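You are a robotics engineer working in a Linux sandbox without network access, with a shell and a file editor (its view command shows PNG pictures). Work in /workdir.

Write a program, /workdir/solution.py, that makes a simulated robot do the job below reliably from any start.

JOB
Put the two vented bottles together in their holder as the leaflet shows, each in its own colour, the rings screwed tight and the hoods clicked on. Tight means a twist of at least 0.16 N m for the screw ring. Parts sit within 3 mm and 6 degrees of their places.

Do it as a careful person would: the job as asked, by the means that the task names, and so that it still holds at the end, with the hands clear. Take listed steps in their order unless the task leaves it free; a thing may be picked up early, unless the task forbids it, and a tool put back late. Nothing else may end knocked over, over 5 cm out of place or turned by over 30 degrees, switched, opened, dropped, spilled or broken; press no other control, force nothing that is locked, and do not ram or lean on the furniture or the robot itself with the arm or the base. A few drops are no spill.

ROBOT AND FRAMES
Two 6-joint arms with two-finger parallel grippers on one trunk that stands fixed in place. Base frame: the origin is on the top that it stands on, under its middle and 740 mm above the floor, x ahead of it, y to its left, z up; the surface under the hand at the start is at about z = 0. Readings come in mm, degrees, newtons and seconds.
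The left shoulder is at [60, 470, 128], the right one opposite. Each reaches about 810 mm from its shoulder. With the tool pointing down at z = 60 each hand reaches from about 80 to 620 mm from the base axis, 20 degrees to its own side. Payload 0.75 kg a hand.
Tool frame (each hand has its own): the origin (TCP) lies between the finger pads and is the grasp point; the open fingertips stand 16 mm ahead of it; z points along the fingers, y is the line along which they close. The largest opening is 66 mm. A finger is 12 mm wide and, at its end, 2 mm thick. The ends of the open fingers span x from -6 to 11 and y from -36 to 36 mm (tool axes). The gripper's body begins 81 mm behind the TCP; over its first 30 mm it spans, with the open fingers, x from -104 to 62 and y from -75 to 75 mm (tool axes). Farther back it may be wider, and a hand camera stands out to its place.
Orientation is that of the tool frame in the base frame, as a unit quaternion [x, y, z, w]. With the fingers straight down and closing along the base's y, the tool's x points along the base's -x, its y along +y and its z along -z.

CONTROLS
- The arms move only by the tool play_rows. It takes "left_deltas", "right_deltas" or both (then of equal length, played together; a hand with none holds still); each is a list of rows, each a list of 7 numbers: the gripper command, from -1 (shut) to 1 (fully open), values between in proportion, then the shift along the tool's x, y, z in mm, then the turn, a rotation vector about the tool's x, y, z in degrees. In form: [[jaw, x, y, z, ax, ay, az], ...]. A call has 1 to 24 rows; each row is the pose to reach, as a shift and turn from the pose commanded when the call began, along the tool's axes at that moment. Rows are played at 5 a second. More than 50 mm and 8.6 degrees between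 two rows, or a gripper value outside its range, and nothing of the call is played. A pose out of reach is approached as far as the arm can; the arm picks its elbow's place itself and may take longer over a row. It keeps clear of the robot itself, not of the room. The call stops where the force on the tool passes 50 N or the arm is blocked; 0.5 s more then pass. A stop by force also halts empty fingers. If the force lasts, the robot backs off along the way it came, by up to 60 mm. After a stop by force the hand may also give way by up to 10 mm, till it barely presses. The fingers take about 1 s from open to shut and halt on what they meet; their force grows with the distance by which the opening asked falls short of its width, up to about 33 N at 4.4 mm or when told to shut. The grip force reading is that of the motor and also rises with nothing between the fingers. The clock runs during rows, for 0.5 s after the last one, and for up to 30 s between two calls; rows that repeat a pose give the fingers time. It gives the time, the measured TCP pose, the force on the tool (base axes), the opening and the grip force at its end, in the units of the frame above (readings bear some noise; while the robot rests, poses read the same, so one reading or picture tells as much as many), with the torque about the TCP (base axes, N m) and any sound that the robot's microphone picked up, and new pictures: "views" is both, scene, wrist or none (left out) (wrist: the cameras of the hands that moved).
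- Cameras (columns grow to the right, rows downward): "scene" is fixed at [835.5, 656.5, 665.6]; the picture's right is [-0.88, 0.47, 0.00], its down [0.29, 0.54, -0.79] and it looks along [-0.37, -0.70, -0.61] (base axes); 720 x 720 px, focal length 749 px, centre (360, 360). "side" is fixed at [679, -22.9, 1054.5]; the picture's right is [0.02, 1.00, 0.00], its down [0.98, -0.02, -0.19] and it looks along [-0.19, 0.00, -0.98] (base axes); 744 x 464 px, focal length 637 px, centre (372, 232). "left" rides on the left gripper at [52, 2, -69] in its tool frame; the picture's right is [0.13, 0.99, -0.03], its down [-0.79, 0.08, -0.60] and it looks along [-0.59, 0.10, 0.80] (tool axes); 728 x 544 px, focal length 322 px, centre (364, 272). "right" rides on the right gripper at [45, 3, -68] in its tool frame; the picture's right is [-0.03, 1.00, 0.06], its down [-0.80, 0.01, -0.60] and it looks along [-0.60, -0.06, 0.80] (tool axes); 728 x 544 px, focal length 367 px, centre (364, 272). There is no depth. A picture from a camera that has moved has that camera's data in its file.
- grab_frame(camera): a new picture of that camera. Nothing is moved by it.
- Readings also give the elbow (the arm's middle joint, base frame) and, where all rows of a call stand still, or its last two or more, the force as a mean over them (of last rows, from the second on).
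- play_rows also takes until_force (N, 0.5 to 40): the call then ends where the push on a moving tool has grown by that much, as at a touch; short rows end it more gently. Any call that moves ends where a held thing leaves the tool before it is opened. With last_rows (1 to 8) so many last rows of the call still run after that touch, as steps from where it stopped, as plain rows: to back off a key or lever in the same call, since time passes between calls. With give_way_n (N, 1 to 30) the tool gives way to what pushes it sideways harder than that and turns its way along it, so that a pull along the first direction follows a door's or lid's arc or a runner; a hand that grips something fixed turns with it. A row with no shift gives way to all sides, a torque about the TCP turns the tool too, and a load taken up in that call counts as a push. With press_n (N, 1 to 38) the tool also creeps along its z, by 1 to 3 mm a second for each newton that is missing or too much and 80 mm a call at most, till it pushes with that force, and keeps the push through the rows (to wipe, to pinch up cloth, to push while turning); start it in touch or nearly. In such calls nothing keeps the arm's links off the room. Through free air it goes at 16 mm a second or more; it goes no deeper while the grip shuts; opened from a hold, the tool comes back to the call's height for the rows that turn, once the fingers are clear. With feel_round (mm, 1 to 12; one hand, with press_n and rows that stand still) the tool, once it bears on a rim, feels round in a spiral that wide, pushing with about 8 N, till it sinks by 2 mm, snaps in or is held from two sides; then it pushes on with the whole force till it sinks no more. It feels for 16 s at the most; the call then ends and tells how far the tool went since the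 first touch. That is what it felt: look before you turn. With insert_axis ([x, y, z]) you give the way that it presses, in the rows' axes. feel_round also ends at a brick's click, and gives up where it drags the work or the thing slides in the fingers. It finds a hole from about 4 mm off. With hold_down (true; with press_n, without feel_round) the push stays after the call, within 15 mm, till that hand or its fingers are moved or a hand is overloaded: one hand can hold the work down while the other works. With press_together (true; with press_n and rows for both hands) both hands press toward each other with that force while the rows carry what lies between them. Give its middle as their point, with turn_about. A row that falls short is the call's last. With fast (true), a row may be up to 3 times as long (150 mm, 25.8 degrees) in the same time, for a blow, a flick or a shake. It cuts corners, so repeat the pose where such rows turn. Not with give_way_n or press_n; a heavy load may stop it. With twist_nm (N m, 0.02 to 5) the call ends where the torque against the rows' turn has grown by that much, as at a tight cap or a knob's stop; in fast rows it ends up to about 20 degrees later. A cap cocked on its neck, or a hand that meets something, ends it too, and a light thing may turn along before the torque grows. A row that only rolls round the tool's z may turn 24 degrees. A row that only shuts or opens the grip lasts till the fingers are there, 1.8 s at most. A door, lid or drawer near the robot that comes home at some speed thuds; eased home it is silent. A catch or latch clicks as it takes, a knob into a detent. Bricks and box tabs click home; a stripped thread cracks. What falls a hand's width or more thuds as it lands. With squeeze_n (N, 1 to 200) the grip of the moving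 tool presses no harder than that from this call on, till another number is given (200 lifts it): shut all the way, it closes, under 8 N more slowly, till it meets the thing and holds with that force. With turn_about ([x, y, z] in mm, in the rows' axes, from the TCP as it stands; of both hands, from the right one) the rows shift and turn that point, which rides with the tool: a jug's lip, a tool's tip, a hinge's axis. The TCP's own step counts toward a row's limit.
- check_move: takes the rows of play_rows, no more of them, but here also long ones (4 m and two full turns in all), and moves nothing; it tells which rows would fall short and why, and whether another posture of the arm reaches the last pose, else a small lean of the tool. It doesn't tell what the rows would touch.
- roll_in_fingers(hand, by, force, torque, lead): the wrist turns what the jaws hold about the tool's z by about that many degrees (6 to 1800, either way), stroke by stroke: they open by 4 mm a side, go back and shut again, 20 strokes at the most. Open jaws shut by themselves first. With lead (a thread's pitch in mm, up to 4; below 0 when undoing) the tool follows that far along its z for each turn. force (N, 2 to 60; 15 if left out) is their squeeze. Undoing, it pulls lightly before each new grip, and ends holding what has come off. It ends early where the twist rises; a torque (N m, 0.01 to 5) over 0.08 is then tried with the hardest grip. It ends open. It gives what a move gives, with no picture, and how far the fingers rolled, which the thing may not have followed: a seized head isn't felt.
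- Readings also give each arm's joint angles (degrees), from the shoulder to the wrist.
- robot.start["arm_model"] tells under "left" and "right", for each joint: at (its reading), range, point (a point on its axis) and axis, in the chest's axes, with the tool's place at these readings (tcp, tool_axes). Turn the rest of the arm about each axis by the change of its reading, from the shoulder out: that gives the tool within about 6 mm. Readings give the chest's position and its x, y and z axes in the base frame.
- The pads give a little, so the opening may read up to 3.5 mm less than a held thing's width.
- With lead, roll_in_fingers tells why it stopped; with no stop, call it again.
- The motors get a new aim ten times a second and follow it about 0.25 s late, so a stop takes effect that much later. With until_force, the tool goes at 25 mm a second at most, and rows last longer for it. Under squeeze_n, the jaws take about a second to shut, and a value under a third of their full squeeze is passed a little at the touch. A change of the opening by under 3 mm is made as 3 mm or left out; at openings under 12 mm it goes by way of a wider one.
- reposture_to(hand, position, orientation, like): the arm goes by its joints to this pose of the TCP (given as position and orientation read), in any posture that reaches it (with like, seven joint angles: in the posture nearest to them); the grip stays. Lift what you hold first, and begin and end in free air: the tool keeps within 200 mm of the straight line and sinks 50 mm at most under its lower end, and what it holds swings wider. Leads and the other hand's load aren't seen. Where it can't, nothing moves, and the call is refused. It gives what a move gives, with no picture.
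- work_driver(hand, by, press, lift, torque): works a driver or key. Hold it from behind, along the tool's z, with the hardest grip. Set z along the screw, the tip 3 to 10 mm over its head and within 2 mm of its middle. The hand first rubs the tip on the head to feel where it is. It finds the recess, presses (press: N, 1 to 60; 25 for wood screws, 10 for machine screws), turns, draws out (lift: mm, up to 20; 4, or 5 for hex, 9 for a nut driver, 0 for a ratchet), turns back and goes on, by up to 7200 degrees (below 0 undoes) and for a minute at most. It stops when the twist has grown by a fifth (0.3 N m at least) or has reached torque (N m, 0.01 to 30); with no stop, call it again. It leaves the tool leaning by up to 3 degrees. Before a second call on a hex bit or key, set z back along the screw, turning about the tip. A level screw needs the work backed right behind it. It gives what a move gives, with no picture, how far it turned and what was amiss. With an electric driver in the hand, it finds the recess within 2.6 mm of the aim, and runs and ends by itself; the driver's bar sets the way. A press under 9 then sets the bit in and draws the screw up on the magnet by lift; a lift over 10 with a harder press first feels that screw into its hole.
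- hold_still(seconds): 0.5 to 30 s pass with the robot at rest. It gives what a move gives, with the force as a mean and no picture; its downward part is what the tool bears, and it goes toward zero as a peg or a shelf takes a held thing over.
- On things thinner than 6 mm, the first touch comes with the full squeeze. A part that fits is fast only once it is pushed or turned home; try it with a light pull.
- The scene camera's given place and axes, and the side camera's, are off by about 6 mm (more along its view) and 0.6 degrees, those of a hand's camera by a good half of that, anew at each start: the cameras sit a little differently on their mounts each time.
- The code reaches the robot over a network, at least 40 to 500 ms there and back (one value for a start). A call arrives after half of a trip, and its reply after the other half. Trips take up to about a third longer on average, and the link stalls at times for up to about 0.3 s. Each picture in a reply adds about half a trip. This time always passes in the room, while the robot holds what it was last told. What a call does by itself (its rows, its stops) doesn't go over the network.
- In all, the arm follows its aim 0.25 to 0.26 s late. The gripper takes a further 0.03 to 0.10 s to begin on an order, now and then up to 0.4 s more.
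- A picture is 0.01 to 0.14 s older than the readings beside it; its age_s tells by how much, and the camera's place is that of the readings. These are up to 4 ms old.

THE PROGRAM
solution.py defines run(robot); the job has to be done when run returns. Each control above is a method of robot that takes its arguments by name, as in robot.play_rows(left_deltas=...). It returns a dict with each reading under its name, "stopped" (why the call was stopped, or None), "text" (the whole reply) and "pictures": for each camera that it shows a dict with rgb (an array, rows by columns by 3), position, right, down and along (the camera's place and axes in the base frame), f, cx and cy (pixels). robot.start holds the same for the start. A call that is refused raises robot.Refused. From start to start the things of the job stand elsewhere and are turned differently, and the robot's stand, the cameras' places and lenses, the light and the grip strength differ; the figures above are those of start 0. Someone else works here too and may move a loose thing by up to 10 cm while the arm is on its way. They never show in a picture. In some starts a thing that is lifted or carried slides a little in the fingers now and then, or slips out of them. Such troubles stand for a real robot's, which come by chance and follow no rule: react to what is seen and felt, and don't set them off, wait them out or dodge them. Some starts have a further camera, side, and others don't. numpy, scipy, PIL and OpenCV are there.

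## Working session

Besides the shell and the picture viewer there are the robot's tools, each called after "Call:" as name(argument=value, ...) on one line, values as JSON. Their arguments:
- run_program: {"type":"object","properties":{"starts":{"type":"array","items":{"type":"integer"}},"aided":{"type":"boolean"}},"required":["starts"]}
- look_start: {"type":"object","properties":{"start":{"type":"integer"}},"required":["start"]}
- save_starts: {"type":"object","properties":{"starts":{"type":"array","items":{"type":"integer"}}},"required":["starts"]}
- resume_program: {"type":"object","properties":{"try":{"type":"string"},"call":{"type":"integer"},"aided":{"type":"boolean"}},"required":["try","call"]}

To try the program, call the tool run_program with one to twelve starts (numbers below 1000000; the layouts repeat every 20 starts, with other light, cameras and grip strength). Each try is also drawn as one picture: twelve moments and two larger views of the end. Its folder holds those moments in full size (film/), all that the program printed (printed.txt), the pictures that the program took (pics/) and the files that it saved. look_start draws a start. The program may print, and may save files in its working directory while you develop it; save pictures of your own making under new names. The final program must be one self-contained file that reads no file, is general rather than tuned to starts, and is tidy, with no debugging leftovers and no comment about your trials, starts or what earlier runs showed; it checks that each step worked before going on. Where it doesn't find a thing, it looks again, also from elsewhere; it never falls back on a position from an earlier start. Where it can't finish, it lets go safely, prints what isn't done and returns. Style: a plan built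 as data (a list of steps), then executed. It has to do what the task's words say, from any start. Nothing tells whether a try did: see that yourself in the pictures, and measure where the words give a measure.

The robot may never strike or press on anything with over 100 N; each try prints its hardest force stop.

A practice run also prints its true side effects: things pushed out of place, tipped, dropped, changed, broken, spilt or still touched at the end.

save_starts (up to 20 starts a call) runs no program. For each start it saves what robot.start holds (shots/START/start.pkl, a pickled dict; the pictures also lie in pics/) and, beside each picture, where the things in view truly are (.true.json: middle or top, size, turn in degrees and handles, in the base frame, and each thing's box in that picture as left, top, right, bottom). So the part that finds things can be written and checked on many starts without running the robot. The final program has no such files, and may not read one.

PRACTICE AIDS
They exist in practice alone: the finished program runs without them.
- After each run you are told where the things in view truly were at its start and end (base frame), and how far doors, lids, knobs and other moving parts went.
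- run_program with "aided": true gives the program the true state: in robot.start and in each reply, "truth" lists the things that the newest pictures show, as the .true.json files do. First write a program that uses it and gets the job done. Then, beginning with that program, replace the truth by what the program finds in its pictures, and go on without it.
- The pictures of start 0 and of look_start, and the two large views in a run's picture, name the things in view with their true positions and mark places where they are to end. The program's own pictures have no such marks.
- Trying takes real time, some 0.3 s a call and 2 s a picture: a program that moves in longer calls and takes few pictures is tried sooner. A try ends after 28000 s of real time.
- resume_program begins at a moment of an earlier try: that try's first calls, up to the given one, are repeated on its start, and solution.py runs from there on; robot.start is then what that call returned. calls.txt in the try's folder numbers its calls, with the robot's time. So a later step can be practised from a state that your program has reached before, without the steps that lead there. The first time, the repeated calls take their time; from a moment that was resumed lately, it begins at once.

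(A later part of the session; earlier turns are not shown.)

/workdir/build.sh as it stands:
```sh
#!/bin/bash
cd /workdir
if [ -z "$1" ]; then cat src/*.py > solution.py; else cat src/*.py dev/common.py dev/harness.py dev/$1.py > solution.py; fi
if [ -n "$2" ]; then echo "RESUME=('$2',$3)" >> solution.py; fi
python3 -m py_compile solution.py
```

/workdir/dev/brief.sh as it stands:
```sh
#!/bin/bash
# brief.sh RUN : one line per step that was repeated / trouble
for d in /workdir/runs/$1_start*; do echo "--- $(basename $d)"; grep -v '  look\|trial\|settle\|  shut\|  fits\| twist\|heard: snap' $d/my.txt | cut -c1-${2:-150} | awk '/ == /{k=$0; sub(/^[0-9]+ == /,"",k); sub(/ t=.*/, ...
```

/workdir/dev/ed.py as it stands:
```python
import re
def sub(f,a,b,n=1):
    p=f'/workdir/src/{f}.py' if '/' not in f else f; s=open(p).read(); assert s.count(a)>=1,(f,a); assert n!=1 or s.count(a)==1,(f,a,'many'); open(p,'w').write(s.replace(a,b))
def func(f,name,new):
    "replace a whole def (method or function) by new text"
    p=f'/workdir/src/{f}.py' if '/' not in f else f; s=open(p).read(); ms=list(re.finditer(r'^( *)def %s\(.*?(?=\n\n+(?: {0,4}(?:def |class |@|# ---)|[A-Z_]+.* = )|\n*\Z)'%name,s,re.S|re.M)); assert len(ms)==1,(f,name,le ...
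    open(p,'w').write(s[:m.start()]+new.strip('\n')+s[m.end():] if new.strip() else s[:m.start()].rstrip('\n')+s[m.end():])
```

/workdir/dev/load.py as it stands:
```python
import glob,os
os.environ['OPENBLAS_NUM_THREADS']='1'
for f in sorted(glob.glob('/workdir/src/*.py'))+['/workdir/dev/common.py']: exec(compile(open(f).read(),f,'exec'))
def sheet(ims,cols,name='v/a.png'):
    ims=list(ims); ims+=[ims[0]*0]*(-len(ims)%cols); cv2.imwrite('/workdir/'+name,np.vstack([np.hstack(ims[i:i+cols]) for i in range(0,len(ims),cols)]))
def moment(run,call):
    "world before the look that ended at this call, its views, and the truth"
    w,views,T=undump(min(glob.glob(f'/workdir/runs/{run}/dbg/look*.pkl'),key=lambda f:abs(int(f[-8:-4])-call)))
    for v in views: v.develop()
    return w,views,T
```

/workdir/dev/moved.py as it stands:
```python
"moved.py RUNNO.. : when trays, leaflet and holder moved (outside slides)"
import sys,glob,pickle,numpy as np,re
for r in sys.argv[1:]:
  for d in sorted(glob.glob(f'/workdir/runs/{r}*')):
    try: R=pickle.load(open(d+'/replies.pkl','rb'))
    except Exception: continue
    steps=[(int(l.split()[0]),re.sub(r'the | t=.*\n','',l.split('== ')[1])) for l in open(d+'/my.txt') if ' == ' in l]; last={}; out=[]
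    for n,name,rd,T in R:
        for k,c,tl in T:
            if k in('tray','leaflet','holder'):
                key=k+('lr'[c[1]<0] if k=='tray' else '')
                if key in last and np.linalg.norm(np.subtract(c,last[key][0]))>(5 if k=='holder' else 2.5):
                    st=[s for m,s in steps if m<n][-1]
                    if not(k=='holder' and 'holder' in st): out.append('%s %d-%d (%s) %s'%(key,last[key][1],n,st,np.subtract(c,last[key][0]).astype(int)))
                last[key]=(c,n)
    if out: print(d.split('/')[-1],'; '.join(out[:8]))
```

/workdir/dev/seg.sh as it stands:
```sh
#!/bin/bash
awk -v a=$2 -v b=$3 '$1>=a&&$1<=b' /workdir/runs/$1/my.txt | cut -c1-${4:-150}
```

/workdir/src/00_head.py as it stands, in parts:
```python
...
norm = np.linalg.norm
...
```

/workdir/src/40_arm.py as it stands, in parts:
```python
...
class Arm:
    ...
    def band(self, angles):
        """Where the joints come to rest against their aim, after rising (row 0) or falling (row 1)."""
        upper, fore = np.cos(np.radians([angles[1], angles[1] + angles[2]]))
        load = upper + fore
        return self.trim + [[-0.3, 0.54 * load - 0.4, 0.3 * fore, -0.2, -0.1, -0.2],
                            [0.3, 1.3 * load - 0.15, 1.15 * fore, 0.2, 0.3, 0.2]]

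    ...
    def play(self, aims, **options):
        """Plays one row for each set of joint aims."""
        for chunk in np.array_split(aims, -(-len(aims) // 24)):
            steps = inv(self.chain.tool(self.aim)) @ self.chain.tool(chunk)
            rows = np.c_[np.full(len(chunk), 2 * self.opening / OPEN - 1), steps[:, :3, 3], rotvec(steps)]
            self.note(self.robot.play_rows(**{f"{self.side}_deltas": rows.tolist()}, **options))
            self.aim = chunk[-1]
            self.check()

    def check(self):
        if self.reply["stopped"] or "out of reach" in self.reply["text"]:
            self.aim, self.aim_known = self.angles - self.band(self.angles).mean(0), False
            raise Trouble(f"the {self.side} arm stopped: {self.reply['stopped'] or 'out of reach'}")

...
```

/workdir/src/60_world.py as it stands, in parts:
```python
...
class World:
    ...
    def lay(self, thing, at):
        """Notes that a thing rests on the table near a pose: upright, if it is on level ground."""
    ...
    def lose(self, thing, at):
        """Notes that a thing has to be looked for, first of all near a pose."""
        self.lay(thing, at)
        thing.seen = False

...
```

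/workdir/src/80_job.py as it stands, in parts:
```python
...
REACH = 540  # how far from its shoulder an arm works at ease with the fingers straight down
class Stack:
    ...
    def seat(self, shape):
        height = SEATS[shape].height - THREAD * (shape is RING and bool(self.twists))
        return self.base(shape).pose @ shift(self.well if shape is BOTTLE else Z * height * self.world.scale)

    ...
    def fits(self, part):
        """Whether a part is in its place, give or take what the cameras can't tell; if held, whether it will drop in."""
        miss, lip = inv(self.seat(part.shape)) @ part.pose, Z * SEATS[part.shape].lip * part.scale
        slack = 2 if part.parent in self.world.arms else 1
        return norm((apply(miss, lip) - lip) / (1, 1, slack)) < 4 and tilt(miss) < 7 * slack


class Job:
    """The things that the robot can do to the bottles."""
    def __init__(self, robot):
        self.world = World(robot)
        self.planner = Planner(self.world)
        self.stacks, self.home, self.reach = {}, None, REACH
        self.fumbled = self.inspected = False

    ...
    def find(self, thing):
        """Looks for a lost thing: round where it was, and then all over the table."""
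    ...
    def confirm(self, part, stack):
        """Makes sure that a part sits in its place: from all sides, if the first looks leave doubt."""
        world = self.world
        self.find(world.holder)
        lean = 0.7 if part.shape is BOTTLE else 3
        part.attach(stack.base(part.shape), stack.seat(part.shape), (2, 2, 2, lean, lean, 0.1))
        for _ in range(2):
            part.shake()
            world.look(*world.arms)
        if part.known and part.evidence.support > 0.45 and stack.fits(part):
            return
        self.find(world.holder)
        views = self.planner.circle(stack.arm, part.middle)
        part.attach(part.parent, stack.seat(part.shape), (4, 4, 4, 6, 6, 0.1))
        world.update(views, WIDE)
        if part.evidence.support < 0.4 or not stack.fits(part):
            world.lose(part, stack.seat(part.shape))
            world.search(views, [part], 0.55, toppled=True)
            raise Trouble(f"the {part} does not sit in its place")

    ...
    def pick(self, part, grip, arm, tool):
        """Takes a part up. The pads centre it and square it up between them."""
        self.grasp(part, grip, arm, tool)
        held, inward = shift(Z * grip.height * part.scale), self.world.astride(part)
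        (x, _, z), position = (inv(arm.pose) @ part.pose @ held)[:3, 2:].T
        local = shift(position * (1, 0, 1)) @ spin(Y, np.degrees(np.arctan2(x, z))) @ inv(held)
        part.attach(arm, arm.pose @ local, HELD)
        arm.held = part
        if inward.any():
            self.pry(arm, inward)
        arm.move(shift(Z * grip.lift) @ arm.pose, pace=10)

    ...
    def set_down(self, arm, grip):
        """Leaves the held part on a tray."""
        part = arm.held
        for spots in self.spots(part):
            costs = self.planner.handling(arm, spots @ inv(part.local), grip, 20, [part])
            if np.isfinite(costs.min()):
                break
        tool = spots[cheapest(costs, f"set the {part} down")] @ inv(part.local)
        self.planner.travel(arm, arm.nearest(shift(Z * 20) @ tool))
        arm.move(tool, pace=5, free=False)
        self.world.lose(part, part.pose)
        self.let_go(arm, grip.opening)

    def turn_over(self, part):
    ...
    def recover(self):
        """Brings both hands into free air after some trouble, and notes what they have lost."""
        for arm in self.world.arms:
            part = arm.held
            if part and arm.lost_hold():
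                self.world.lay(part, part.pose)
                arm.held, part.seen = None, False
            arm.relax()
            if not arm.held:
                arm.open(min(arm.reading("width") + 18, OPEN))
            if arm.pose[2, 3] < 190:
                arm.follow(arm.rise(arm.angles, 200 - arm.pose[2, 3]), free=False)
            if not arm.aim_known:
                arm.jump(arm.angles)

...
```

```bash
cd /workdir && python3 - <<'E'
import sys; sys.path.insert(0,'dev')
from ed import *
sub('80_job','''        self.stacks, self.home, self.reach = {}, None, REACH
''','''        self.stacks, self.home, self.dropped, self.reach = {}, None, None, REACH
''')
sub('80_job','''        self.find(world.holder)
        self.find(part)
        if part.parent is world.table and not stack.fits(part):
''','''        self.find(world.holder)
        if not part.seen and norm((part.middle - stack.seat(shape)[:3, 3])[:2]) < 45:
            world.lose(part, stack.seat(shape))
        self.find(part)
        if part.parent is world.table and (part is self.dropped or not stack.fits(part)):
''')
sub('80_job','''                self.world.lay(part, part.pose)
                arm.held, part.seen = None, False
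''','''                self.world.lose(part, part.pose)
                arm.held, self.dropped = None, part
''')
sub('80_job','''        arm.held = part
        if inward.any():''','''        arm.held, self.dropped = part, None
        if inward.any():''')
sub('40_arm','''            self.aim = chunk[-1]
            self.check()

    def check(self):
        if self.reply["stopped"] or "out of reach" in self.reply["text"]:
            self.aim, self.aim_known = self.angles - self.band(self.angles).mean(0), False
            raise''','''            self.aim = chunk[-1]
            self.check()

    def check(self):
        if self.reply["stopped"] or "out of reach" in self.reply["text"]:
            self.aim, self.aim_known = self.angles - self.band(self.angles).mean(0), False
            raise''')
E
cat dev/fake.py; python3 dev/fake.py 1 0 1 2 3 4 5 6 7 8 9 10 12 13 14 15 16 17 18 19 2>&1 | tail -22 | cut -c1-200
```

```text
"planner-only dry run on the saved layouts: no vision, ideal arms"
from load import *
sys.path.insert(0,'/workdir'); import tr,re
class Fake:
    class Refused(Exception): pass
    def __init__(s,st):
        s.start=tr.start(st); s.r={k:v for k,v in s.start.items() if k!='pictures'}; s.r['text']=''; s.r['stopped']=None; s.rows=s.calls=0
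        s.ch={a:Chain(s.start['arm_model'][a],np.array(s.start['chest position'])) for a in('left','right')}
        s.cmd={a:s.ch[a].tool(s.ch[a].from_reading(s.r[a+'_joint angles'])) for a in s.ch}
    def set(s,a,T):
        s.cmd[a]=T; q=s.ch[a].solve(T); assert norm(gap(s.ch[a].tool(q),T))<1.5,'reach'; assert (q>s.ch[a].low).all() and (q<s.ch[a].high).all(),('limits',q)
        arm=s.w.left if a=='left' else s.w.right; b=arm.band(q)-arm.trim; q=np.clip(arm.angles,q+b[0],q+b[1]); T=s.ch[a].tool(q); s.calls+=1
        s.r=dict(s.r); s.r[a+'_position']=T[:3,3]; s.r[a+'_orientation']=Rotation.from_matrix(T[:3,:3]).as_quat(); s.r[a+'_joint angles']=s.ch[a].to_reading(q); s.r[a+'_ft_torque']=[0,0,.3*(arm.opening==0)]; return s.r
    def reposture_to(s,hand,position,orientation,like): return s.set(hand,pose(Rotation.from_quat(orientation).as_matrix(),position))
    def play_rows(s,**k):
        for a in s.ch:
            if a+'_deltas' not in k: continue
            R=np.array(k[a+'_deltas']); P=np.r_[[np.eye(4)],pose(rot(R[:,4:]),R[:,1:4])]; d=inv(P[:-1])@P[1:]; s.rows+=len(R); assert len(R)<=24
            assert norm(d[:,:3,3],axis=1).max()<50; rv=rotvec(d); assert ((norm(rv,axis=1)<8.6)|((norm(rv[:,:2],axis=1)<.01)&(abs(rv[:,2])<24))).all(),rv
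            s.set(a,s.cmd[a]@P[-1]); s.r[a+'_width']=(R[-1,0]+1)*33 if R[-1,0]>-1 else s.width
        return s.r
def setup(st,seed=0):
    rng=np.random.default_rng(st+100*seed); r=Fake(st); job=Job(r); w=r.w=job.world; T=tr.truth(st); r.looks=0
    tray=[t for t in T if 'tray' in t['name']][0]; sc=tray['size'][0]/280; w.belief.value[w.scale_block]=sc-.98; z0=w.belief.value[w.table.block[0]]=tray['centre'][2]-24.5*sc; w.belief.mean=w.belief.value.copy()
    for name in ('tray','holder','leaflet','bottle','vent','teat','ring','hood'):
        ts=sorted((t for t in T if NAME.get(t['name'])==name),key=lambda t:-t['centre'][1]); xs=[x for x in w.things if x.shape.name==name]
        if len(ts)!=len(xs): return None
        if name!='tray' and rng.random()<.5: xs=xs[::-1]
        for t,x in zip(ts,xs):
            yaw=t['yaw'] if name=='tray' else t['yaw']%180 if not x.shape.round else rng.random()*360
            at=shift(t['centre'])@spin(Z,yaw)@spin(Y,t['tilt'])@shift(-x.shape.middle*x.scale)
            if t['tilt']>30: at[2,3]+=z0-x.points(at)[:,2].min()+min(3.5,w.floor(x.points(at)[-1:])[0])
            w.lay(x,at)
    def look(*arms): r.looks+=len(arms); [setattr(x,'evidence',Evidence(1,1)) for x in w.things]; return []
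    w.look=look
    def search(views,things,*a,**k):
        for x in things: x.seen=True
    w.search=search; circle=job.planner.circle; job.planner.circle=lambda *a,**k:circle(*a,**k) or [0]
    ci=job.close_in
    def close_in(thing,grip,arm,tool): r.width=grip.width*sc; ci(thing,grip,arm,tool); r.notes.append('%s:%s%.0f'%(thing.shape.name[:3],arm.side[0],180-tilt(tool)))
    job.close_in=close_in; r.notes=[]; lg=job.let_go
    def let_go(arm,*a): r.notes[-1]+='>%.0f'%(180-tilt(arm.pose)); arm.heard='snap'*(arm.opening==14); return lg(arm,*a)
    job.let_go=let_go
    for a in w.arms: a.jump(lookout(a,-1))
    job.stacks={a.side:Stack(w,a,c) for a,c in zip(w.arms,COLOURS[::-1])}
    job.confirm=lambda p,s:p.attach(s.base(p.shape),s.seat(p.shape),np.ones(6)); job.home=w.holder.pose; sl=job.slide
    def slide(homeward):
        a=w.holder.pose; sl(homeward); b=w.holder.pose
        if homeward:
            W=np.array([s.well for s in job.stacks.values()]); i=norm(apply(job.home,W)-apply(a,W),axis=1).argmax(); p,q=apply(b,W[i]),apply(a,W[1-i]); d=unit(p-q)*np.sign(W[i,0])
            w.lay(w.holder,shift(p-d*W[i,0])@spin(Z,bearing(d))); r.notes[-1]+='H'
    job.slide=slide
    return r,job
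if __name__=='__main__':
    out=sys.stdout; sys.stdout=open(os.devnull,'w'); pr=lambda *a:print(*a,file=out,flush=True); Arm.push=lambda *a:0
    for st in map(int,sys.argv[2:]):
        o=setup(st,int(sys.argv[1]))
        if not o: pr(st,'incomplete truth'); continue
        r,job=o; t=time.time(); h0=job.world.holder.pose
        for s in plan(job):
            try:
                for k in range(4):
                    if not s.done(): s.act()
            except Trouble as e:
                r.notes.append('FAIL[%s]'%e)
                for a in job.world.arms:
                    if a.held: a.held.seen=False; a.held=None
        pr(st,'%.0fs rob%.0fs c%d l%d'%(time.time()-t,r.rows/5+r.calls*.9,r.calls,r.looks),'slid %.0f->%.0f'%(norm(gap(h0,job.world.holder.pose)[:3]),job.stretch(job.world.holder.pose)),*[n for n in r.notes if 'FAIL' in n or 'H' in n or max(map(int,re.findall(r'\d+',n)))>35])
0 7s rob515s c222 l110 slid 0->537
1 9s rob546s c237 l114 slid 24->529
2 9s rob565s c245 l118 slid 19->546 ven:l15>69 hol:r10>10H
3 9s rob567s c246 l118 slid 20->555 ven:l36>50 hol:r10>10H
4 8s rob548s c243 l118 slid 16->552 hol:l20>20H
5 incomplete truth
6 9s rob566s c242 l118 slid 38->568 ven:l6>80 hol:l10>10H
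7 11s rob653s c276 l127 slid 9->583 bot:r40>38 ven:l12>54 ven:l16>59 hol:l10>10H hol:r10>10H
8 9s rob609s c260 l122 slid 8->595 ven:l16>59 hol:l10>10H hol:r0>0H
9 9s rob593s c256 l122 slid 12->582 hol:l20>20H hol:r20>20H
10 8s rob553s c241 l118 slid 33->559 ven:l3>80 hol:l10>10H
12 incomplete truth
13 9s rob584s c252 l122 slid 13->606 ven:l19>69 hol:r10>10H hol:l20>20H
14 incomplete truth
15 9s rob608s c259 l126 slid 11->621 ven:l38>39 hol:r10>10H hol:l20>20H hol:r10>10H
16 9s rob545s c239 l118 slid 29->565 hol:l10>10H
17 9s rob579s c251 l122 slid 12->589 hol:r10>10H hol:l10>10H
18 8s rob571s c247 l118 slid 32->573 ven:l37>49 hol:r20>20H
19 11s rob672s c279 l127 slid 23->601 ven:l16>60 hol:r10>10H hol:l20>20H
```

```bash
cd /workdir && rm -rf runs/01[2-9]_start*/dbg/look*.pkl && ./build.sh e9 && echo ok
```

```text
ok
```

Call:
run_program(starts=[60,61,62,63,64,65,66,67,68,69], aided=true)

```text
start 60: the program ran to its end; ended at 898 s after 553 calls; force stops 0; side effects: none; picture: runs/025_start60/film.png
truly, at the start (base frame, mm): twin bottle holder middle [401.0, -3.0, 16.0], turned 92.0 degrees; vented bottle middle [432.0, -402.0, 53.0], turned 85.0 degrees; vent tube middle [399.0, -286.0, 47.0], turned -90.0 degrees; latex teat middle [416.0, -212.0, 24.0], turned -33.0 degrees; vented bottle middle [375.0, 376.0, 53.0], turned -94.0 degrees; vent tube middle [392.0, 269.0, 47.0], turned 108.0 degrees; latex teat middle [369.0, 196.0, 24.0], turned 92.0 degrees; screw ring middle [490.0, -233.0, 14.0], turned -124.0 degrees; bottle hood middle [483.0, -333.0, 24.0], turned 113.0 degrees; screw ring middle [471.0, 233.0, 14.0], turned -98.0 degrees; bottle hood middle [469.0, 374.0, 24.0], turned 67.0 degrees; bottle parts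 tray middle [411.0, 283.0, 24.0], turned 92.0 degrees; leaflet middle [185.0, 54.0, 132.0], turned 89.0 degrees; bottle parts tray middle [460.0, -300.0, 24.0], turned 95.0 degrees
truly, at the end (base frame, mm): twin bottle holder middle [389.0, 7.0, 16.0], turned 93.0 degrees; vented bottle middle [392.0, -51.0, 58.0], turned -177.0 degrees; vent tube middle [392.0, -52.0, 79.0], turned -6.0 degrees; latex teat middle [392.0, -51.0, 130.0], turned 68.0 degrees; vented bottle middle [386.0, 65.0, 58.0], turned -31.0 degrees; vent tube middle [386.0, 65.0, 79.0], turned -173.0 degrees; latex teat middle [386.0, 65.0, 130.0], turned -173.0 degrees; screw ring middle [392.0, -51.0, 110.0], turned 158.0 degrees; bottle hood middle [392.0, -51.0, 135.0], turned 124.0 degrees; screw ring middle [386.0, 65.0, 110.0], turned -21.0 degrees; bottle hood middle [386.0, 65.0, 135.0], turned -17.0 degrees; bottle parts tray middle [411.0, 283.0, 24.0], turned 92.0 degrees; bottle parts tray middle [460.0, -301.0, 24.0], turned 95.0 degrees; leaflet middle [185.0, 54.0, 132.0], turned 89.0 degrees

start 61: the program ran to its end; ended at 954 s after 595 calls; force stops 0; side effects: none; picture: runs/025_start61/film.png
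truly, at the start (base frame, mm): twin bottle holder middle [381.0, -38.0, 8.0], turned 97.0 degrees; vented bottle middle [442.0, -393.0, 43.0], turned -134.0 degrees; vent tube middle [459.0, -328.0, 36.0], turned 153.0 degrees; latex teat middle [412.0, -257.0, 15.0], turned -153.0 degrees; vented bottle middle [317.0, 317.0, 43.0], turned -48.0 degrees; vent tube middle [312.0, 249.0, 36.0], turned -132.0 degrees; latex teat middle [323.0, 171.0, 15.0], turned 97.0 degrees; screw ring middle [387.0, 169.0, 6.0], turned -142.0 degrees; bottle hood middle [516.0, -373.0, 15.0], turned 155.0 degrees; screw ring middle [522.0, -269.0, 6.0], turned 117.0 degrees; bottle hood middle [484.0, 293.0, 12.0], turned -17.0 degrees; leaflet middle [164.0, 1.0, 125.0], turned 95.0 degrees; bottle parts tray middle [355.0, 255.0, 16.0], turned 97.0 degrees; bottle parts tray middle [478.0, -331.0, 16.0], turned 103.0 degrees
truly, at the end (base frame, mm): twin bottle holder middle [366.0, -14.0, 8.0], turned 98.0 degrees; vented bottle middle [373.0, -68.0, 47.0], turned 155.0 degrees; vent tube middle [373.0, -68.0, 66.0], turned 104.0 degrees; latex teat middle [373.0, -68.0, 115.0], turned 152.0 degrees; vented bottle middle [358.0, 40.0, 47.0], turned -96.0 degrees; vent tube middle [358.0, 40.0, 66.0], turned 152.0 degrees; latex teat middle [358.0, 40.0, 115.0], turned -13.0 degrees; screw ring middle [373.0, -68.0, 96.0], turned 83.0 degrees; bottle hood middle [373.0, -68.0, 119.0], turned -156.0 degrees; screw ring middle [358.0, 40.0, 96.0], turned 61.0 degrees; bottle hood middle [358.0, 40.0, 119.0], turned -12.0 degrees; bottle parts tray middle [478.0, -332.0, 16.0], turned 103.0 degrees; bottle parts tray middle [354.0, 255.0, 16.0], turned 97.0 degrees; leaflet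 middle [164.0, 1.0, 125.0], turned 95.0 degrees

start 62: the program ran to its end; ended at 1228 s after 618 calls; force stops 0; side effects: none; picture: runs/025_start62/film.png
truly, at the start (base frame, mm): twin bottle holder middle [428.0, -8.0, 6.0], turned 84.0 degrees; vented bottle middle [464.0, 340.0, 41.0], turned -122.0 degrees; vent tube middle [419.0, -291.0, 34.0], turned 93.0 degrees; latex teat middle [409.0, -233.0, 13.0], turned 60.0 degrees; vented bottle middle [372.0, -369.0, 41.0], turned -149.0 degrees; vent tube middle [374.0, 299.0, 5.0], turned 97.0 degrees; latex teat middle [427.0, 199.0, 13.0], turned 84.0 degrees; screw ring middle [493.0, 214.0, 4.0], turned -101.0 degrees; bottle hood middle [454.0, -372.0, 13.0], turned -13.0 degrees; screw ring middle [487.0, -261.0, 4.0], turned 119.0 degrees; bottle hood middle [626.0, 265.0, 9.0], turned -147.0 degrees; leaflet middle [200.0, -31.0, 123.0], turned 94.0 degrees; bottle parts tray middle [449.0, -320.0, 14.0], turned 77.0 degrees; bottle parts tray middle [477.0, 273.0, 14.0], turned 84.0 degrees
truly, at the end (base frame, mm): twin bottle holder middle [409.0, -4.0, 6.0], turned 92.0 degrees; vented bottle middle [413.0, -58.0, 45.0], turned -16.0 degrees; vent tube middle [413.0, -58.0, 64.0], turned -111.0 degrees; latex teat middle [412.0, -57.0, 113.0], turned -132.0 degrees; vented bottle middle [407.0, 51.0, 45.0], turned 1.0 degrees; vent tube middle [406.0, 50.0, 64.0], turned -154.0 degrees; latex teat middle [406.0, 51.0, 113.0], turned -128.0 degrees; screw ring middle [413.0, -58.0, 93.0], turned 1.0 degrees; bottle hood middle [413.0, -58.0, 117.0], turned 55.0 degrees; screw ring middle [407.0, 51.0, 93.0], turned -28.0 degrees; bottle hood middle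 [407.0, 51.0, 117.0], turned -153.0 degrees; bottle parts tray middle [450.0, -320.0, 14.0], turned 77.0 degrees; bottle parts tray middle [475.0, 274.0, 14.0], turned 84.0 degrees; leaflet middle [200.0, -31.0, 123.0], turned 94.0 degrees

start 63: the program ran to its end; ended at 923 s after 594 calls; force stops 0; side effects: none; picture: runs/025_start63/film.png
truly, at the start (base frame, mm): twin bottle holder middle [409.0, -42.0, 14.0], turned 86.0 degrees; vented bottle middle [410.0, 309.0, 49.0], turned 126.0 degrees; vent tube middle [397.0, -361.0, 43.0], turned -53.0 degrees; latex teat middle [398.0, -269.0, 22.0], turned 30.0 degrees; vented bottle middle [418.0, -458.0, 49.0], turned -17.0 degrees; vent tube middle [558.0, 362.0, 17.0], turned -140.0 degrees; latex teat middle [409.0, 159.0, 22.0], turned 93.0 degrees; screw ring middle [469.0, 227.0, 13.0], turned -85.0 degrees; bottle hood middle [490.0, 305.0, 22.0], turned -172.0 degrees; screw ring middle [479.0, -296.0, 13.0], turned 22.0 degrees; bottle hood middle [483.0, -403.0, 22.0], turned 176.0 degrees; bottle parts tray middle [458.0, -352.0, 22.0], turned 98.0 degrees; leaflet middle [194.0, -55.0, 132.0], turned 90.0 degrees; bottle parts tray middle [456.0, 243.0, 22.0], turned 84.0 degrees
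truly, at the end (base frame, mm): twin bottle holder middle [397.0, -33.0, 14.0], turned 77.0 degrees; vented bottle middle [385.0, -86.0, 54.0], turned 162.0 degrees; vent tube middle [384.0, -86.0, 73.0], turned 47.0 degrees; latex teat middle [384.0, -86.0, 121.0], turned 116.0 degrees; vented bottle middle [409.0, 19.0, 54.0], turned 61.0 degrees; vent tube middle [409.0, 19.0, 73.0], turned 129.0 degrees; latex teat middle [409.0, 20.0, 121.0], turned 167.0 degrees; screw ring middle [385.0, -86.0, 102.0], turned -16.0 degrees; bottle hood middle [385.0, -86.0, 126.0], turned 161.0 degrees; screw ring middle [409.0, 19.0, 102.0], turned -178.0 degrees; bottle hood middle [409.0, 19.0, 126.0], turned -157.0 degrees; bottle parts tray middle [458.0, -352.0, 22.0], turned 98.0 degrees; bottle parts tray middle [456.0, 243.0, 22.0], turned 84.0 degrees; leaflet middle [194.0, -55.0, 132.0], turned 90.0 degrees

start 64: the program ran to its end; ended at 962 s after 577 calls; force stops 0; side effects: none; picture: runs/025_start64/film.png
truly, at the start (base frame, mm): twin bottle holder middle [429.0, 20.0, 13.0], turned 95.0 degrees; vented bottle middle [470.0, -333.0, 51.0], turned 129.0 degrees; vent tube middle [466.0, -246.0, 44.0], turned 21.0 degrees; latex teat middle [470.0, -190.0, 21.0], turned -118.0 degrees; vented bottle middle [387.0, 383.0, 51.0], turned -52.0 degrees; vent tube middle [396.0, 321.0, 44.0], turned 34.0 degrees; latex teat middle [399.0, 249.0, 21.0], turned -8.0 degrees; screw ring middle [567.0, -208.0, 11.0], turned 88.0 degrees; bottle hood middle [474.0, 380.0, 21.0], turned 131.0 degrees; screw ring middle [479.0, 258.0, 11.0], turned -152.0 degrees; bottle hood middle [572.0, -305.0, 21.0], turned -101.0 degrees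; leaflet middle [209.0, 47.0, 129.0], turned 101.0 degrees; bottle parts tray middle [434.0, 313.0, 22.0], turned 97.0 degrees; bottle parts tray middle [523.0, -268.0, 22.0], turned 87.0 degrees
truly, at the end (base frame, mm): twin bottle holder middle [419.0, 17.0, 13.0], turned 105.0 degrees; vented bottle middle [435.0, -39.0, 57.0], turned 63.0 degrees; vent tube middle [435.0, -40.0, 77.0], turned -23.0 degrees; latex teat middle [435.0, -40.0, 130.0], turned -162.0 degrees; vented bottle middle [404.0, 74.0, 57.0], turned -137.0 degrees; vent tube middle [403.0, 74.0, 77.0], turned -107.0 degrees; latex teat middle [404.0, 74.0, 130.0], turned -145.0 degrees; screw ring middle [435.0, -39.0, 109.0], turned -58.0 degrees; bottle hood middle [435.0, -39.0, 135.0], turned 25.0 degrees; screw ring middle [404.0, 74.0, 109.0], turned -60.0 degrees; bottle hood middle [404.0, 74.0, 135.0], turned -45.0 degrees; bottle parts tray middle [434.0, 313.0, 22.0], turned 97.0 degrees; bottle parts tray middle [523.0, -268.0, 22.0], turned 87.0 degrees; leaflet middle [209.0, 47.0, 129.0], turned 101.0 degrees

start 65: the program ran to its end; ended at 1637 s after 854 calls; force stops 0; side effects: vb tray orange was pushed out of place; picture: runs/025_start65/film.png
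truly, at the start (base frame, mm): twin bottle holder middle [530.0, -80.0, 13.0], turned -108.0 degrees; vented bottle middle [432.0, -452.0, 49.0], turned -117.0 degrees; vent tube middle [452.0, -376.0, 43.0], turned -16.0 degrees; latex teat middle [468.0, -276.0, 21.0], turned -21.0 degrees; vented bottle middle [514.0, 326.0, 49.0], turned 118.0 degrees; vent tube middle [436.0, 252.0, 15.0], turned -121.0 degrees; latex teat middle [477.0, 168.0, 21.0], turned 87.0 degrees; screw ring middle [558.0, 213.0, 12.0], turned -29.0 degrees; bottle hood middle [578.0, 279.0, 21.0], turned 109.0 degrees; screw ring middle [547.0, -308.0, 12.0], turned -91.0 degrees; bottle hood middle [534.0, -422.0, 21.0], turned 109.0 degrees; leaflet middle [264.0, -14.0, 131.0], turned 92.0 degrees; bottle parts tray middle [524.0, 247.0, 21.0], turned 87.0 degrees; bottle parts tray middle [503.0, -361.0, 21.0], turned 85.0 degrees
truly, at the end (base frame, mm): twin bottle holder middle [504.0, -54.0, 13.0], turned -115.0 degrees; vented bottle middle [481.0, -104.0, 54.0], turned 162.0 degrees; vent tube middle [482.0, -104.0, 73.0], turned -111.0 degrees; latex teat middle [481.0, -104.0, 123.0], turned -137.0 degrees; vented bottle middle [526.0, -3.0, 54.0], turned 88.0 degrees; vent tube middle [526.0, -3.0, 73.0], turned -25.0 degrees; latex teat middle [526.0, -3.0, 123.0], turned 104.0 degrees; screw ring middle [481.0, -104.0, 103.0], turned 101.0 degrees; bottle hood middle [481.0, -104.0, 128.0], turned 74.0 degrees; screw ring middle [526.0, -3.0, 103.0], turned 170.0 degrees; bottle hood middle [526.0, -3.0, 128.0], turned -94.0 degrees; bottle parts tray middle [503.0, -361.0, 21.0], turned 85.0 degrees; bottle parts tray middle [512.0, 361.0, 21.0], turned 76.0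 degrees; leaflet middle [264.0, -26.0, 131.0], turned 93.0 degrees

start 66: the program ran to its end; ended at 1354 s after 824 calls; force stops 0; side effects: none; picture: runs/025_start66/film.png
truly, at the start (base frame, mm): twin bottle holder middle [413.0, -51.0, 7.0], turned 86.0 degrees; vented bottle middle [411.0, -459.0, 43.0], turned -133.0 degrees; vent tube middle [403.0, -347.0, 36.0], turned -168.0 degrees; latex teat middle [388.0, -284.0, 15.0], turned 96.0 degrees; vented bottle middle [394.0, 272.0, 43.0], turned 24.0 degrees; vent tube middle [552.0, 253.0, 9.0], turned 38.0 degrees; latex teat middle [403.0, 153.0, 15.0], turned 86.0 degrees; screw ring middle [460.0, 179.0, 5.0], turned 12.0 degrees; bottle hood middle [483.0, 295.0, 15.0], turned -168.0 degrees; screw ring middle [464.0, -296.0, 5.0], turned -57.0 degrees; bottle hood middle [509.0, -388.0, 15.0], turned 68.0 degrees; leaflet middle [182.0, -92.0, 124.0], turned 81.0 degrees; bottle parts tray middle [451.0, 232.0, 15.0], turned 86.0 degrees; bottle parts tray middle [441.0, -361.0, 15.0], turned 96.0 degrees
truly, at the end (base frame, mm): twin bottle holder middle [396.0, -36.0, 7.0], turned 83.0 degrees; vented bottle middle [387.0, -91.0, 48.0], turned -113.0 degrees; vent tube middle [387.0, -91.0, 67.0], turned -158.0 degrees; latex teat middle [387.0, -91.0, 117.0], turned 93.0 degrees; vented bottle middle [402.0, 20.0, 48.0], turned -52.0 degrees; vent tube middle [402.0, 21.0, 67.0], turned -120.0 degrees; latex teat middle [402.0, 20.0, 117.0], turned -59.0 degrees; screw ring middle [387.0, -91.0, 97.0], turned -140.0 degrees; bottle hood middle [387.0, -91.0, 122.0], turned 180.0 degrees; screw ring middle [402.0, 20.0, 97.0], turned 147.0 degrees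; bottle hood middle [402.0, 20.0, 122.0], turned 98.0 degrees; bottle parts tray middle [441.0, -361.0, 15.0], turned 96.0 degrees; bottle parts tray middle [452.0, 232.0, 15.0], turned 86.0 degrees; leaflet middle [182.0, -92.0, 124.0], turned 81.0 degrees

start 67: the program ran to its end; ended at 1850 s after 823 calls; force stops 0; side effects: none; picture: runs/025_start67/film.png
truly, at the start (base frame, mm): twin bottle holder middle [405.0, -65.0, 11.0], turned 92.0 degrees; vented bottle middle [384.0, -455.0, 46.0], turned 161.0 degrees; vent tube middle [430.0, -355.0, 40.0], turned -129.0 degrees; latex teat middle [408.0, -279.0, 18.0], turned 113.0 degrees; vented bottle middle [369.0, 313.0, 46.0], turned -130.0 degrees; vent tube middle [201.0, 295.0, 8.0], turned 52.0 degrees; latex teat middle [374.0, 138.0, 18.0], turned 92.0 degrees; screw ring middle [446.0, 161.0, 9.0], turned -169.0 degrees; bottle hood middle [442.0, 264.0, 18.0], turned 38.0 degrees; screw ring middle [482.0, -318.0, 9.0], turned 101.0 degrees; bottle hood middle [478.0, -445.0, 18.0], turned -124.0 degrees; bottle parts tray middle [414.0, 221.0, 19.0], turned 92.0 degrees; leaflet middle [184.0, -120.0, 128.0], turned 90.0 degrees; bottle parts tray middle [455.0, -376.0, 19.0], turned 85.0 degrees
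truly, at the end (base frame, mm): twin bottle holder middle [383.0, -37.0, 11.0], turned 89.0 degrees; vented bottle middle [381.0, -92.0, 51.0], turned 32.0 degrees; vent tube middle [381.0, -93.0, 70.0], turned 168.0 degrees; latex teat middle [381.0, -92.0, 119.0], turned 27.0 degrees; vented bottle middle [386.0, 7.0, 56.0], turned 112.0 degrees; vent tube middle [387.0, 1.0, 74.0], turned 177.0 degrees; latex teat middle [390.0, -13.0, 121.0], turned -48.0 degrees; screw ring middle [381.0, -92.0, 100.0], turned 100.0 degrees; bottle hood middle [381.0, -92.0, 124.0], turned 26.0 degrees; screw ring middle [389.0, -7.0, 102.0], turned 69.0 degrees; bottle hood middle [390.0, -14.0, 126.0], turned -128.0 degrees; bottle parts tray middle [454.0, -376.0, 19.0], turned 85.0 degrees; bottle parts tray middle [414.0, 221.0, 19.0], turned 92.0 degrees

start 68: the program ran to its end; ended at 1196 s after 642 calls; force stops 0; side effects: none; picture: runs/025_start68/film.png
truly, at the start (base frame, mm): twin bottle holder middle [414.0, -69.0, 9.0], turned 85.0 degrees; vented bottle middle [488.0, 313.0, 44.0], turned -27.0 degrees; vent tube middle [387.0, -346.0, 38.0], turned -93.0 degrees; latex teat middle [376.0, -273.0, 17.0], turned 85.0 degrees; vented bottle middle [364.0, -413.0, 44.0], turned -108.0 degrees; vent tube middle [437.0, 269.0, 10.0], turned -18.0 degrees; latex teat middle [443.0, 192.0, 17.0], turned -156.0 degrees; screw ring middle [523.0, 198.0, 8.0], turned -165.0 degrees; bottle hood middle [580.0, 288.0, 17.0], turned -41.0 degrees; screw ring middle [458.0, -335.0, 8.0], turned 135.0 degrees; bottle hood middle [438.0, -404.0, 17.0], turned -167.0 degrees; leaflet middle [193.0, -27.0, 127.0], turned 84.0 degrees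; bottle parts tray middle [410.0, -355.0, 17.0], turned 85.0 degrees; bottle parts tray middle [499.0, 230.0, 17.0], turned 75.0 degrees
truly, at the end (base frame, mm): twin bottle holder middle [404.0, -60.0, 9.0], turned 86.0 degrees; vented bottle middle [401.0, -114.0, 48.0], turned -121.0 degrees; vent tube middle [402.0, -115.0, 67.0], turned -97.0 degrees; latex teat middle [401.0, -114.0, 115.0], turned 70.0 degrees; vented bottle middle [408.0, -7.0, 48.0], turned 164.0 degrees; vent tube middle [408.0, -7.0, 67.0], turned -51.0 degrees; latex teat middle [408.0, -7.0, 115.0], turned 114.0 degrees; screw ring middle [401.0, -114.0, 96.0], turned -48.0 degrees; bottle hood middle [401.0, -114.0, 120.0], turned -73.0 degrees; screw ring middle [408.0, -7.0, 96.0], turned -41.0 degrees; bottle hood middle [408.0, -7.0, 120.0], turned -54.0 degrees; bottle parts tray middle [410.0, -355.0, 17.0], turned 85.0 degrees; bottle parts tray middle [500.0, 235.0, 17.0], turned 74.0 degrees; leaflet middle [193.0, -27.0, 127.0], turned 84.0 degrees

start 69: the program ran to its end; ended at 1150 s after 624 calls; force stops 0; side effects: none; picture: runs/025_start69/film.png
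truly, at the start (base frame, mm): twin bottle holder middle [477.0, -16.0, 11.0], turned 96.0 degrees; vented bottle middle [470.0, 369.0, 49.0], turned 100.0 degrees; vent tube middle [509.0, -308.0, 42.0], turned -165.0 degrees; latex teat middle [539.0, -199.0, 19.0], turned -172.0 degrees; vented bottle middle [516.0, -371.0, 49.0], turned 127.0 degrees; vent tube middle [397.0, 243.0, 42.0], turned -125.0 degrees; latex teat middle [443.0, 195.0, 19.0], turned 72.0 degrees; screw ring middle [483.0, 252.0, 10.0], turned 98.0 degrees; bottle hood middle [625.0, -355.0, 19.0], turned 141.0 degrees; screw ring middle [613.0, -227.0, 10.0], turned -26.0 degrees; bottle hood middle [598.0, 376.0, 15.0], turned 142.0 degrees; bottle parts tray middle [573.0, -291.0, 20.0], turned 95.0 degrees; leaflet middle [252.0, -62.0, 128.0], turned 96.0 degrees
truly, at the end (base frame, mm): twin bottle holder middle [470.0, -17.0, 11.0], turned 91.0 degrees; vented bottle middle [472.0, -76.0, 54.0], turned -155.0 degrees; vent tube middle [472.0, -76.0, 75.0], turned 69.0 degrees; latex teat middle [472.0, -76.0, 127.0], turned 62.0 degrees; vented bottle middle [470.0, 41.0, 54.0], turned -2.0 degrees; vent tube middle [471.0, 42.0, 75.0], turned 88.0 degrees; latex teat middle [471.0, 42.0, 127.0], turned -136.0 degrees; screw ring middle [472.0, -76.0, 106.0], turned 180.0 degrees; bottle hood middle [472.0, -76.0, 132.0], turned 161.0 degrees; screw ring middle [470.0, 41.0, 106.0], turned -153.0 degrees; bottle hood middle [470.0, 41.0, 132.0], turned 128.0 degrees; bottle parts tray middle [466.0, 270.0, 20.0], turned 108.0 degrees; bottle parts tray middle [573.0, -291.0, 20.0], turned 95.0 degrees; leaflet middle [252.0, -61.0, 128.0], turned 96.0 degrees
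```

```bash
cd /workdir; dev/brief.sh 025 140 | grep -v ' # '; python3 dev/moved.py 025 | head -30
```

```text
--- 025_start60
363 Trouble: the orange ring has moved
364 == fit the left ring t=626 wall=1133
553 Both bottles are put together in the holder.
553 END t=895 wall=1621 cpu=142 mem=386
--- 025_start61
595 Both bottles are put together in the holder.
595 END t=952 wall=1772 cpu=171 mem=387
--- 025_start62
418 Trouble: the orange ring does not sit in its place
418 == fit the left ring t=876 wall=1596
418   MISFIT orange ring -8.0,12.1,3.2 t3.3 3.0/0.09
618 Both bottles are put together in the holder.
618 END t=1219 wall=2261 cpu=207 mem=387
--- 025_start63
594 Both bottles are put together in the holder.
594 END t=918 wall=1807 cpu=178 mem=385
--- 025_start64
577 Both bottles are put together in the holder.
577 END t=956 wall=1725 cpu=145 mem=386
--- 025_start65
66 == bring the holder within reach t=198 wall=507
288 == fit the right ring t=574 wall=1039
410 == fit the left ring t=780 wall=1375
684 Trouble: the orange hood does not sit in its place
684   MISFIT orange hood -21.5,-24.6,17.3 t67.9 1.6/0.15
695 Trouble: the fingers missed the orange hood
697 == fit the left hood t=1293 wall=2311
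697   MISFIT orange hood -23.7,-24.7,17.3 t65.2 0.8/0.44
700 Trouble: the orange hood has moved
702 == fit the left hood t=1307 wall=2326
712   MISFIT orange hood -13.0,-18.9,4.8 t11.5 0.0/0.00
741   MISFIT orange hood 0.3,-4.7,20.3 t1.0 1.1/0.49
741 Trouble: the orange hood does not go in
744 == fit the left hood t=1401 wall=2515
765   MISFIT orange hood 0.5,-2.6,19.6 t1.2 1.0/0.46
765 Trouble: the orange hood does not go in
768 == fit the left hood t=1433 wall=2622
799 Trouble: no posture to seat the orange hood
801 == fit the left hood t=1524 wall=2796
802 Trouble: no posture to seat the orange hood
803 == fit the left hood t=1526 wall=2803
850 Trouble: no posture to press the orange hood
851 == click the left hood on t=1628 wall=3013
851 Trouble: no posture to press the orange hood
852 == click the left hood on t=1629 wall=3014
852 Trouble: no posture to press the orange hood
852 == click the left hood on t=1629 wall=3014
852 Trouble: no posture to press the orange hood
852 == click the left hood on t=1629 wall=3014
852 Trouble: no posture to press the orange hood
852 == click the left hood on t=1629 wall=3014
852 Trouble: no posture to press the orange hood
852 == click the left hood on t=1629 wall=3014
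852 Trouble: no posture to press the orange hood
854 Not done: click the left hood on; check the bottles with the hands clear
854 END t=1637 wall=3021 cpu=232 mem=387
--- 025_start66
231 Trouble: the latex teat has moved
233 == fit the left teat t=457 wall=941
309 Trouble: the teal ring does not sit in its place
309 == fit the right ring t=574 wall=1154
309   MISFIT teal ring 12.7,5.5,8.4 t28.3 3.0/0.01
637   MISFIT orange hood -3.6,-4.5,-3.1 t0.8 1.1/0.58
646 Trouble: the orange hood does not sit in its place
646   MISFIT orange hood -13.9,-4.5,5.5 t9.3 1.5/0.14
698 == click the left hood on t=1178 wall=2355
718 == click the left hood on t=1205 wall=2418
740 == click the left hood on t=1235 wall=2488
761 == click the left hood on t=1264 wall=2561
781 == click the left hood on t=1291 wall=2631
802 == click the left hood on t=1319 wall=2689
824 Not done: click the left hood on; check the bottles with the hands clear
824 END t=1354 wall=2765 cpu=222 mem=387
--- 025_start67
122   MISFIT orange bottle -0.0,-0.2,16.8 t1.2 1.6/0.66
122 Trouble: the orange bottle does not go in
125 == fit the left bottle t=278 wall=646
370 == fit the left ring t=638 wall=1257
602 Trouble: the orange hood does not sit in its place
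711 Trouble: the orange hood is not to be found
711 == fit the left hood t=1432 wall=2463
823 Traceback (most recent call last):
  File "solution.py", line 2021, in logged
    try: act()
         ~~~^^
  File "solution.py", line 1656, in fit
    self.find(part)
    ~~~~~~~~~^^^^^^
  File "solution.py", line 1513, in find
    raise Trouble(f"the {thing} is not to be found")
<run_path>.Trouble: the orange hood is not to be found

During handling of the above exception, another exception occurred:

Traceback (most recent call last):
  File "solution.py", line 2008, in run
    try: experiment(SPY)
         ~~~~~~~~~~^^^^^
  File "solution.py", line 2027, in experiment
    execute(robot,job,steps)
    ~~~~~~~^^^^^^^^^^^^^^^^^
  File "solution.py", line 1901, in execute
    if not attempt(robot, step.act):
           ~~~~~~~^^^^^^^^^^^^^^^^^
  File "solution.py", line 1890, in attempt
    act()
    ~~~^^
  File "solution.py", line 2024, in logged
    if sum(LOST)>1: raise SystemError(str(t))
                    ^^^^^^^^^^^^^^^^^^^^^^^^^
SystemError: the orange hood is not to be found

823 END t=1850 wall=2943 cpu=432 mem=385
--- 025_start68
299 == fit the right ring t=628 wall=1198
642 Both bottles are put together in the holder.
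642 END t=1190 wall=2261 cpu=215 mem=386
--- 025_start69
565   MISFIT orange hood -0.3,2.5,5.3 t3.6 0.6/0.92
624 Both bottles are put together in the holder.
624 END t=1142 wall=2074 cpu=141 mem=388
025_start65 leaflet 690-691 (fit left hood) [ 1 -7  0]; leaflet 696-697 (fit left hood) [ 0 -3  0]; trayl 769-770 (fit left hood) [-2 56  0]; trayl 770-771 (fit left hood) [1 4 0]; trayl 803-804 (fit left hood) [-11  50   0]; trayl 804-805 (fit left hood) [0 4 0]
025_start68 trayl 190-191 (fit left vent) [0 3 0]
```

```bash
cd /workdir; dev/seg.sh 025_start66 612 720 150 | grep -v 'trial'
```

```text
615 == slide the holder back t=1039 wall=2025
618   look l hoo 0.6/0.73 [-1.3,-6.6,3.8 t4/0] rin 0.3/0.93 [-1.6,-6.5,1.9 t3/0] bot 1.0/0.99 [-1.2,-6.5,1.4 t0/0]
620   look l rin 0.3/0.91 [-1.4,-6.9,1.9 t2/0] hoo 0.7/0.75 [-1.1,-7.1,3.8 t4/0] bot 1.0/0.99 [-1.0,-6.9,1.5 t0/0]
625   settle 4 -0.9,-1.0,0.8 -> 0.1,-0.1,1.3,0.4,-0.0
626   shut l 49.3 lean 10 [-53 -43  56  -3  70  28]
633   look l tra 0.8/0.93 [1.2,-8.8,2.5 t0/0] lea 0.5/0.93 [-4.5,-4.5,2.4 t0/0] tra 0.7/0.88 [-9.8,-11.3,2.9 t0/0]
633 == check the bottles with the hands clear t=1073 wall=2088
635   look l tra 0.8/0.93 [1.3,-8.9,2.5 t0/0] hoo 1.1/0.48 [-2.1,7.5,-5.1 t1/10] rin 0.4/0.04 [-4.7,6.1,-2.7 t2/10]
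637   look l tra 0.8/0.92 [1.3,-8.9,2.5 t0/0] hoo 1.1/0.58 [-1.5,6.4,-5.2 t1/10] rin 0.3/0.06 [-4.4,5.8,-2.7 t2/10]
637   MISFIT orange hood -3.6,-4.5,-3.1 t0.8 1.1/0.58
640   look l hoo 0.5/0.06 [-1.5,6.5,-5.2 t1/10] rin 0.3/0.13 [-4.4,5.9,-2.7 t2/10] hoo 0.1/0.88 [-3.8,-9.1,2.5 t1/0]
643   look l hoo 0.5/0.13 [-1.5,6.8,-5.3 t1/10] rin 0.3/0.13 [-4.5,6.1,-2.7 t2/10] bot 1.0/0.00 [-3.3,-1.7,-3.1 t0/10]
646   look l hoo 0.5/0.23 [-1.5,6.1,-5.0 t1/10] rin 0.3/0.78 [-3.6,5.2,-2.7 t1/10] hoo 0.5/0.87 [-4.0,-8.8,2.5 t1/0]
646   look l hoo 1.5/0.14 [-4.5,8.3,-0.3 t1/10] rin 0.7/0.34 [-3.5,5.2,-2.6 t1/10] hoo 1.2/0.89 [-4.1,-8.7,2.4 t1/0]
646 Trouble: the orange hood does not sit in its place
646 == fit the left hood t=1101 wall=2132
646   MISFIT orange hood -13.9,-4.5,5.5 t9.3 1.5/0.14
649   look l hoo 0.7/0.86 [-2.9,-7.5,3.2 t11/10] rin 0.4/0.15 [-3.5,5.2,-2.6 t1/10] hoo 0.3/0.92 [-4.1,-8.8,2.5 t1/0]
651   look l hoo 0.7/0.75 [-3.2,-6.7,3.4 t9/10] rin 0.5/0.11 [-3.5,5.2,-2.6 t1/10] hoo 0.4/0.73 [-4.0,-8.7,2.5 t1/0]
652   settle 0 -0.8,0.2,1.3 -> -0.8,0.2,1.3,-0.0,0.1
653   shut l 48.2 lean 22 [-54 -46  52   2  63  13]
655   look l hoo 0.6/0.69 [-4.1,-7.2,2.3 t10/10] rin 0.6/0.03 [-4.5,5.2,-18.6 t1/10] hoo 0.2/0.71 [-4.0,-8.7,2.5 t1/0]
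659   look l hoo 1.4/0.62 [-3.1,-7.2,2.8 t1/3] rin 1.7/0.26 [-3.4,-5.9,-42.4 t1/3] bot 0.3/0.00 [-0.9,-6.5,-41.8 t1/3]
659   settle 0 0.2,-0.3,-0.4 -> 0.2,-0.3,-0.4,-0.1,-0.3
662   look l hoo 0.8/0.59 [-2.9,-6.8,1.3 t1/3] rin 0.5/0.30 [-3.3,-7.5,-8.4 t1/3] bot 1.0/0.03 [-1.4,-8.1,-7.9 t1/3]
666   settle 4 1.0,0.3,-0.4 -> 0.6,0.6,-1.0,0.1,-0.3
671   look l hoo 0.6/0.67 [-2.7,-7.8,1.2 t2/3] rin 0.4/0.95 [-2.4,-8.9,0.4 t1/3] bot 1.3/0.90 [-1.4,-8.3,-0.2 t3/3]
671   fits orange hood 2.1,0.6,1.3 t1.1 0.6/0.67
675   look l hoo 1.1/0.83 [-1.8,-9.2,2.1 t3/0] rin 0.3/0.98 [-2.3,-7.8,2.3 t1/0] bot 0.9/0.93 [-3.2,-7.6,1.7 t2/0]
677   look l hoo 1.1/0.83 [-1.9,-9.2,2.0 t3/0] rin 0.3/0.95 [-2.5,-7.8,2.3 t0/0] bot 0.9/0.95 [-2.8,-7.8,1.7 t1/0]
677   fits orange hood -0.2,0.7,0.2 t1.6 1.1/0.83
677 == click the left hood on t=1149 wall=2282
679   look l hoo 0.5/0.84 [-2.0,-8.5,2.0 t2/0] rin 0.2/0.98 [-2.4,-7.6,2.3 t1/0] hoo 0.3/0.81 [-4.1,-8.9,2.3 t2/0]
681   look l hoo 0.5/0.83 [-1.8,-8.7,2.2 t2/0] rin 0.3/0.95 [-2.4,-7.8,2.4 t1/0] hoo 0.2/0.93 [-4.0,-9.1,2.3 t2/0]
684   settle 1 -1.2,-0.1,-0.1 -> -0.3,0.5,0.4,0.0,-0.1
690   twist [10:8] [18:16] [26:24] [34:31] [42:41]
696   look l hoo 1.0/0.91 [-1.3,-9.6,1.6 t1/0] rin 0.4/0.94 [-1.7,-8.4,2.2 t1/0] hoo 0.9/0.70 [-4.1,-8.9,2.2 t2/0]
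698   look l hoo 1.0/0.89 [-1.2,-9.6,1.6 t1/0] rin 0.4/0.95 [-1.6,-8.3,2.1 t1/0] hoo 0.9/0.70 [-4.1,-9.0,2.2 t2/0]
698   fits orange hood -0.3,0.3,-0.1 t0.6 1.0/0.89
698 == click the left hood on t=1178 wall=2355
700   look l hoo 0.5/0.89 [-1.3,-9.4,1.7 t0/0] rin 0.2/0.96 [-1.8,-8.3,2.2 t1/0] hoo 0.3/0.87 [-4.1,-9.0,2.2 t2/0]
702   look l hoo 0.5/0.85 [-1.2,-9.9,1.8 t1/0] rin 0.3/0.97 [-1.8,-8.6,2.3 t1/0] hoo 0.2/0.85 [-4.1,-9.2,2.2 t2/0]
704   settle 0 -0.5,0.2,-0.4 -> -0.5,0.2,-0.4,0.1,0.4
710   twist [10:7] [18:15] [26:24] [34:31] [42:42]
716   look l hoo 1.1/0.89 [-1.9,-9.4,1.8 t1/0] rin 0.4/1.00 [-2.4,-8.4,2.1 t1/0] hoo 0.9/0.74 [-4.1,-9.0,2.2 t2/0]
718   look l hoo 1.1/0.89 [-1.9,-9.5,1.8 t1/0] rin 0.4/0.99 [-2.3,-8.4,2.0 t1/0] hoo 0.9/0.73 [-4.1,-9.0,2.1 t3/0]
718   fits orange hood -0.4,0.4,0.2 t1.1 1.1/0.89
718 == click the left hood on t=1205 wall=2418
720   look l hoo 0.5/0.88 [-1.8,-9.2,1.9 t1/0] rin 0.2/0.94 [-2.4,-8.3,2.0 t1/0] hoo 0.3/0.84 [-4.1,-9.0,2.1 t3/0]
```

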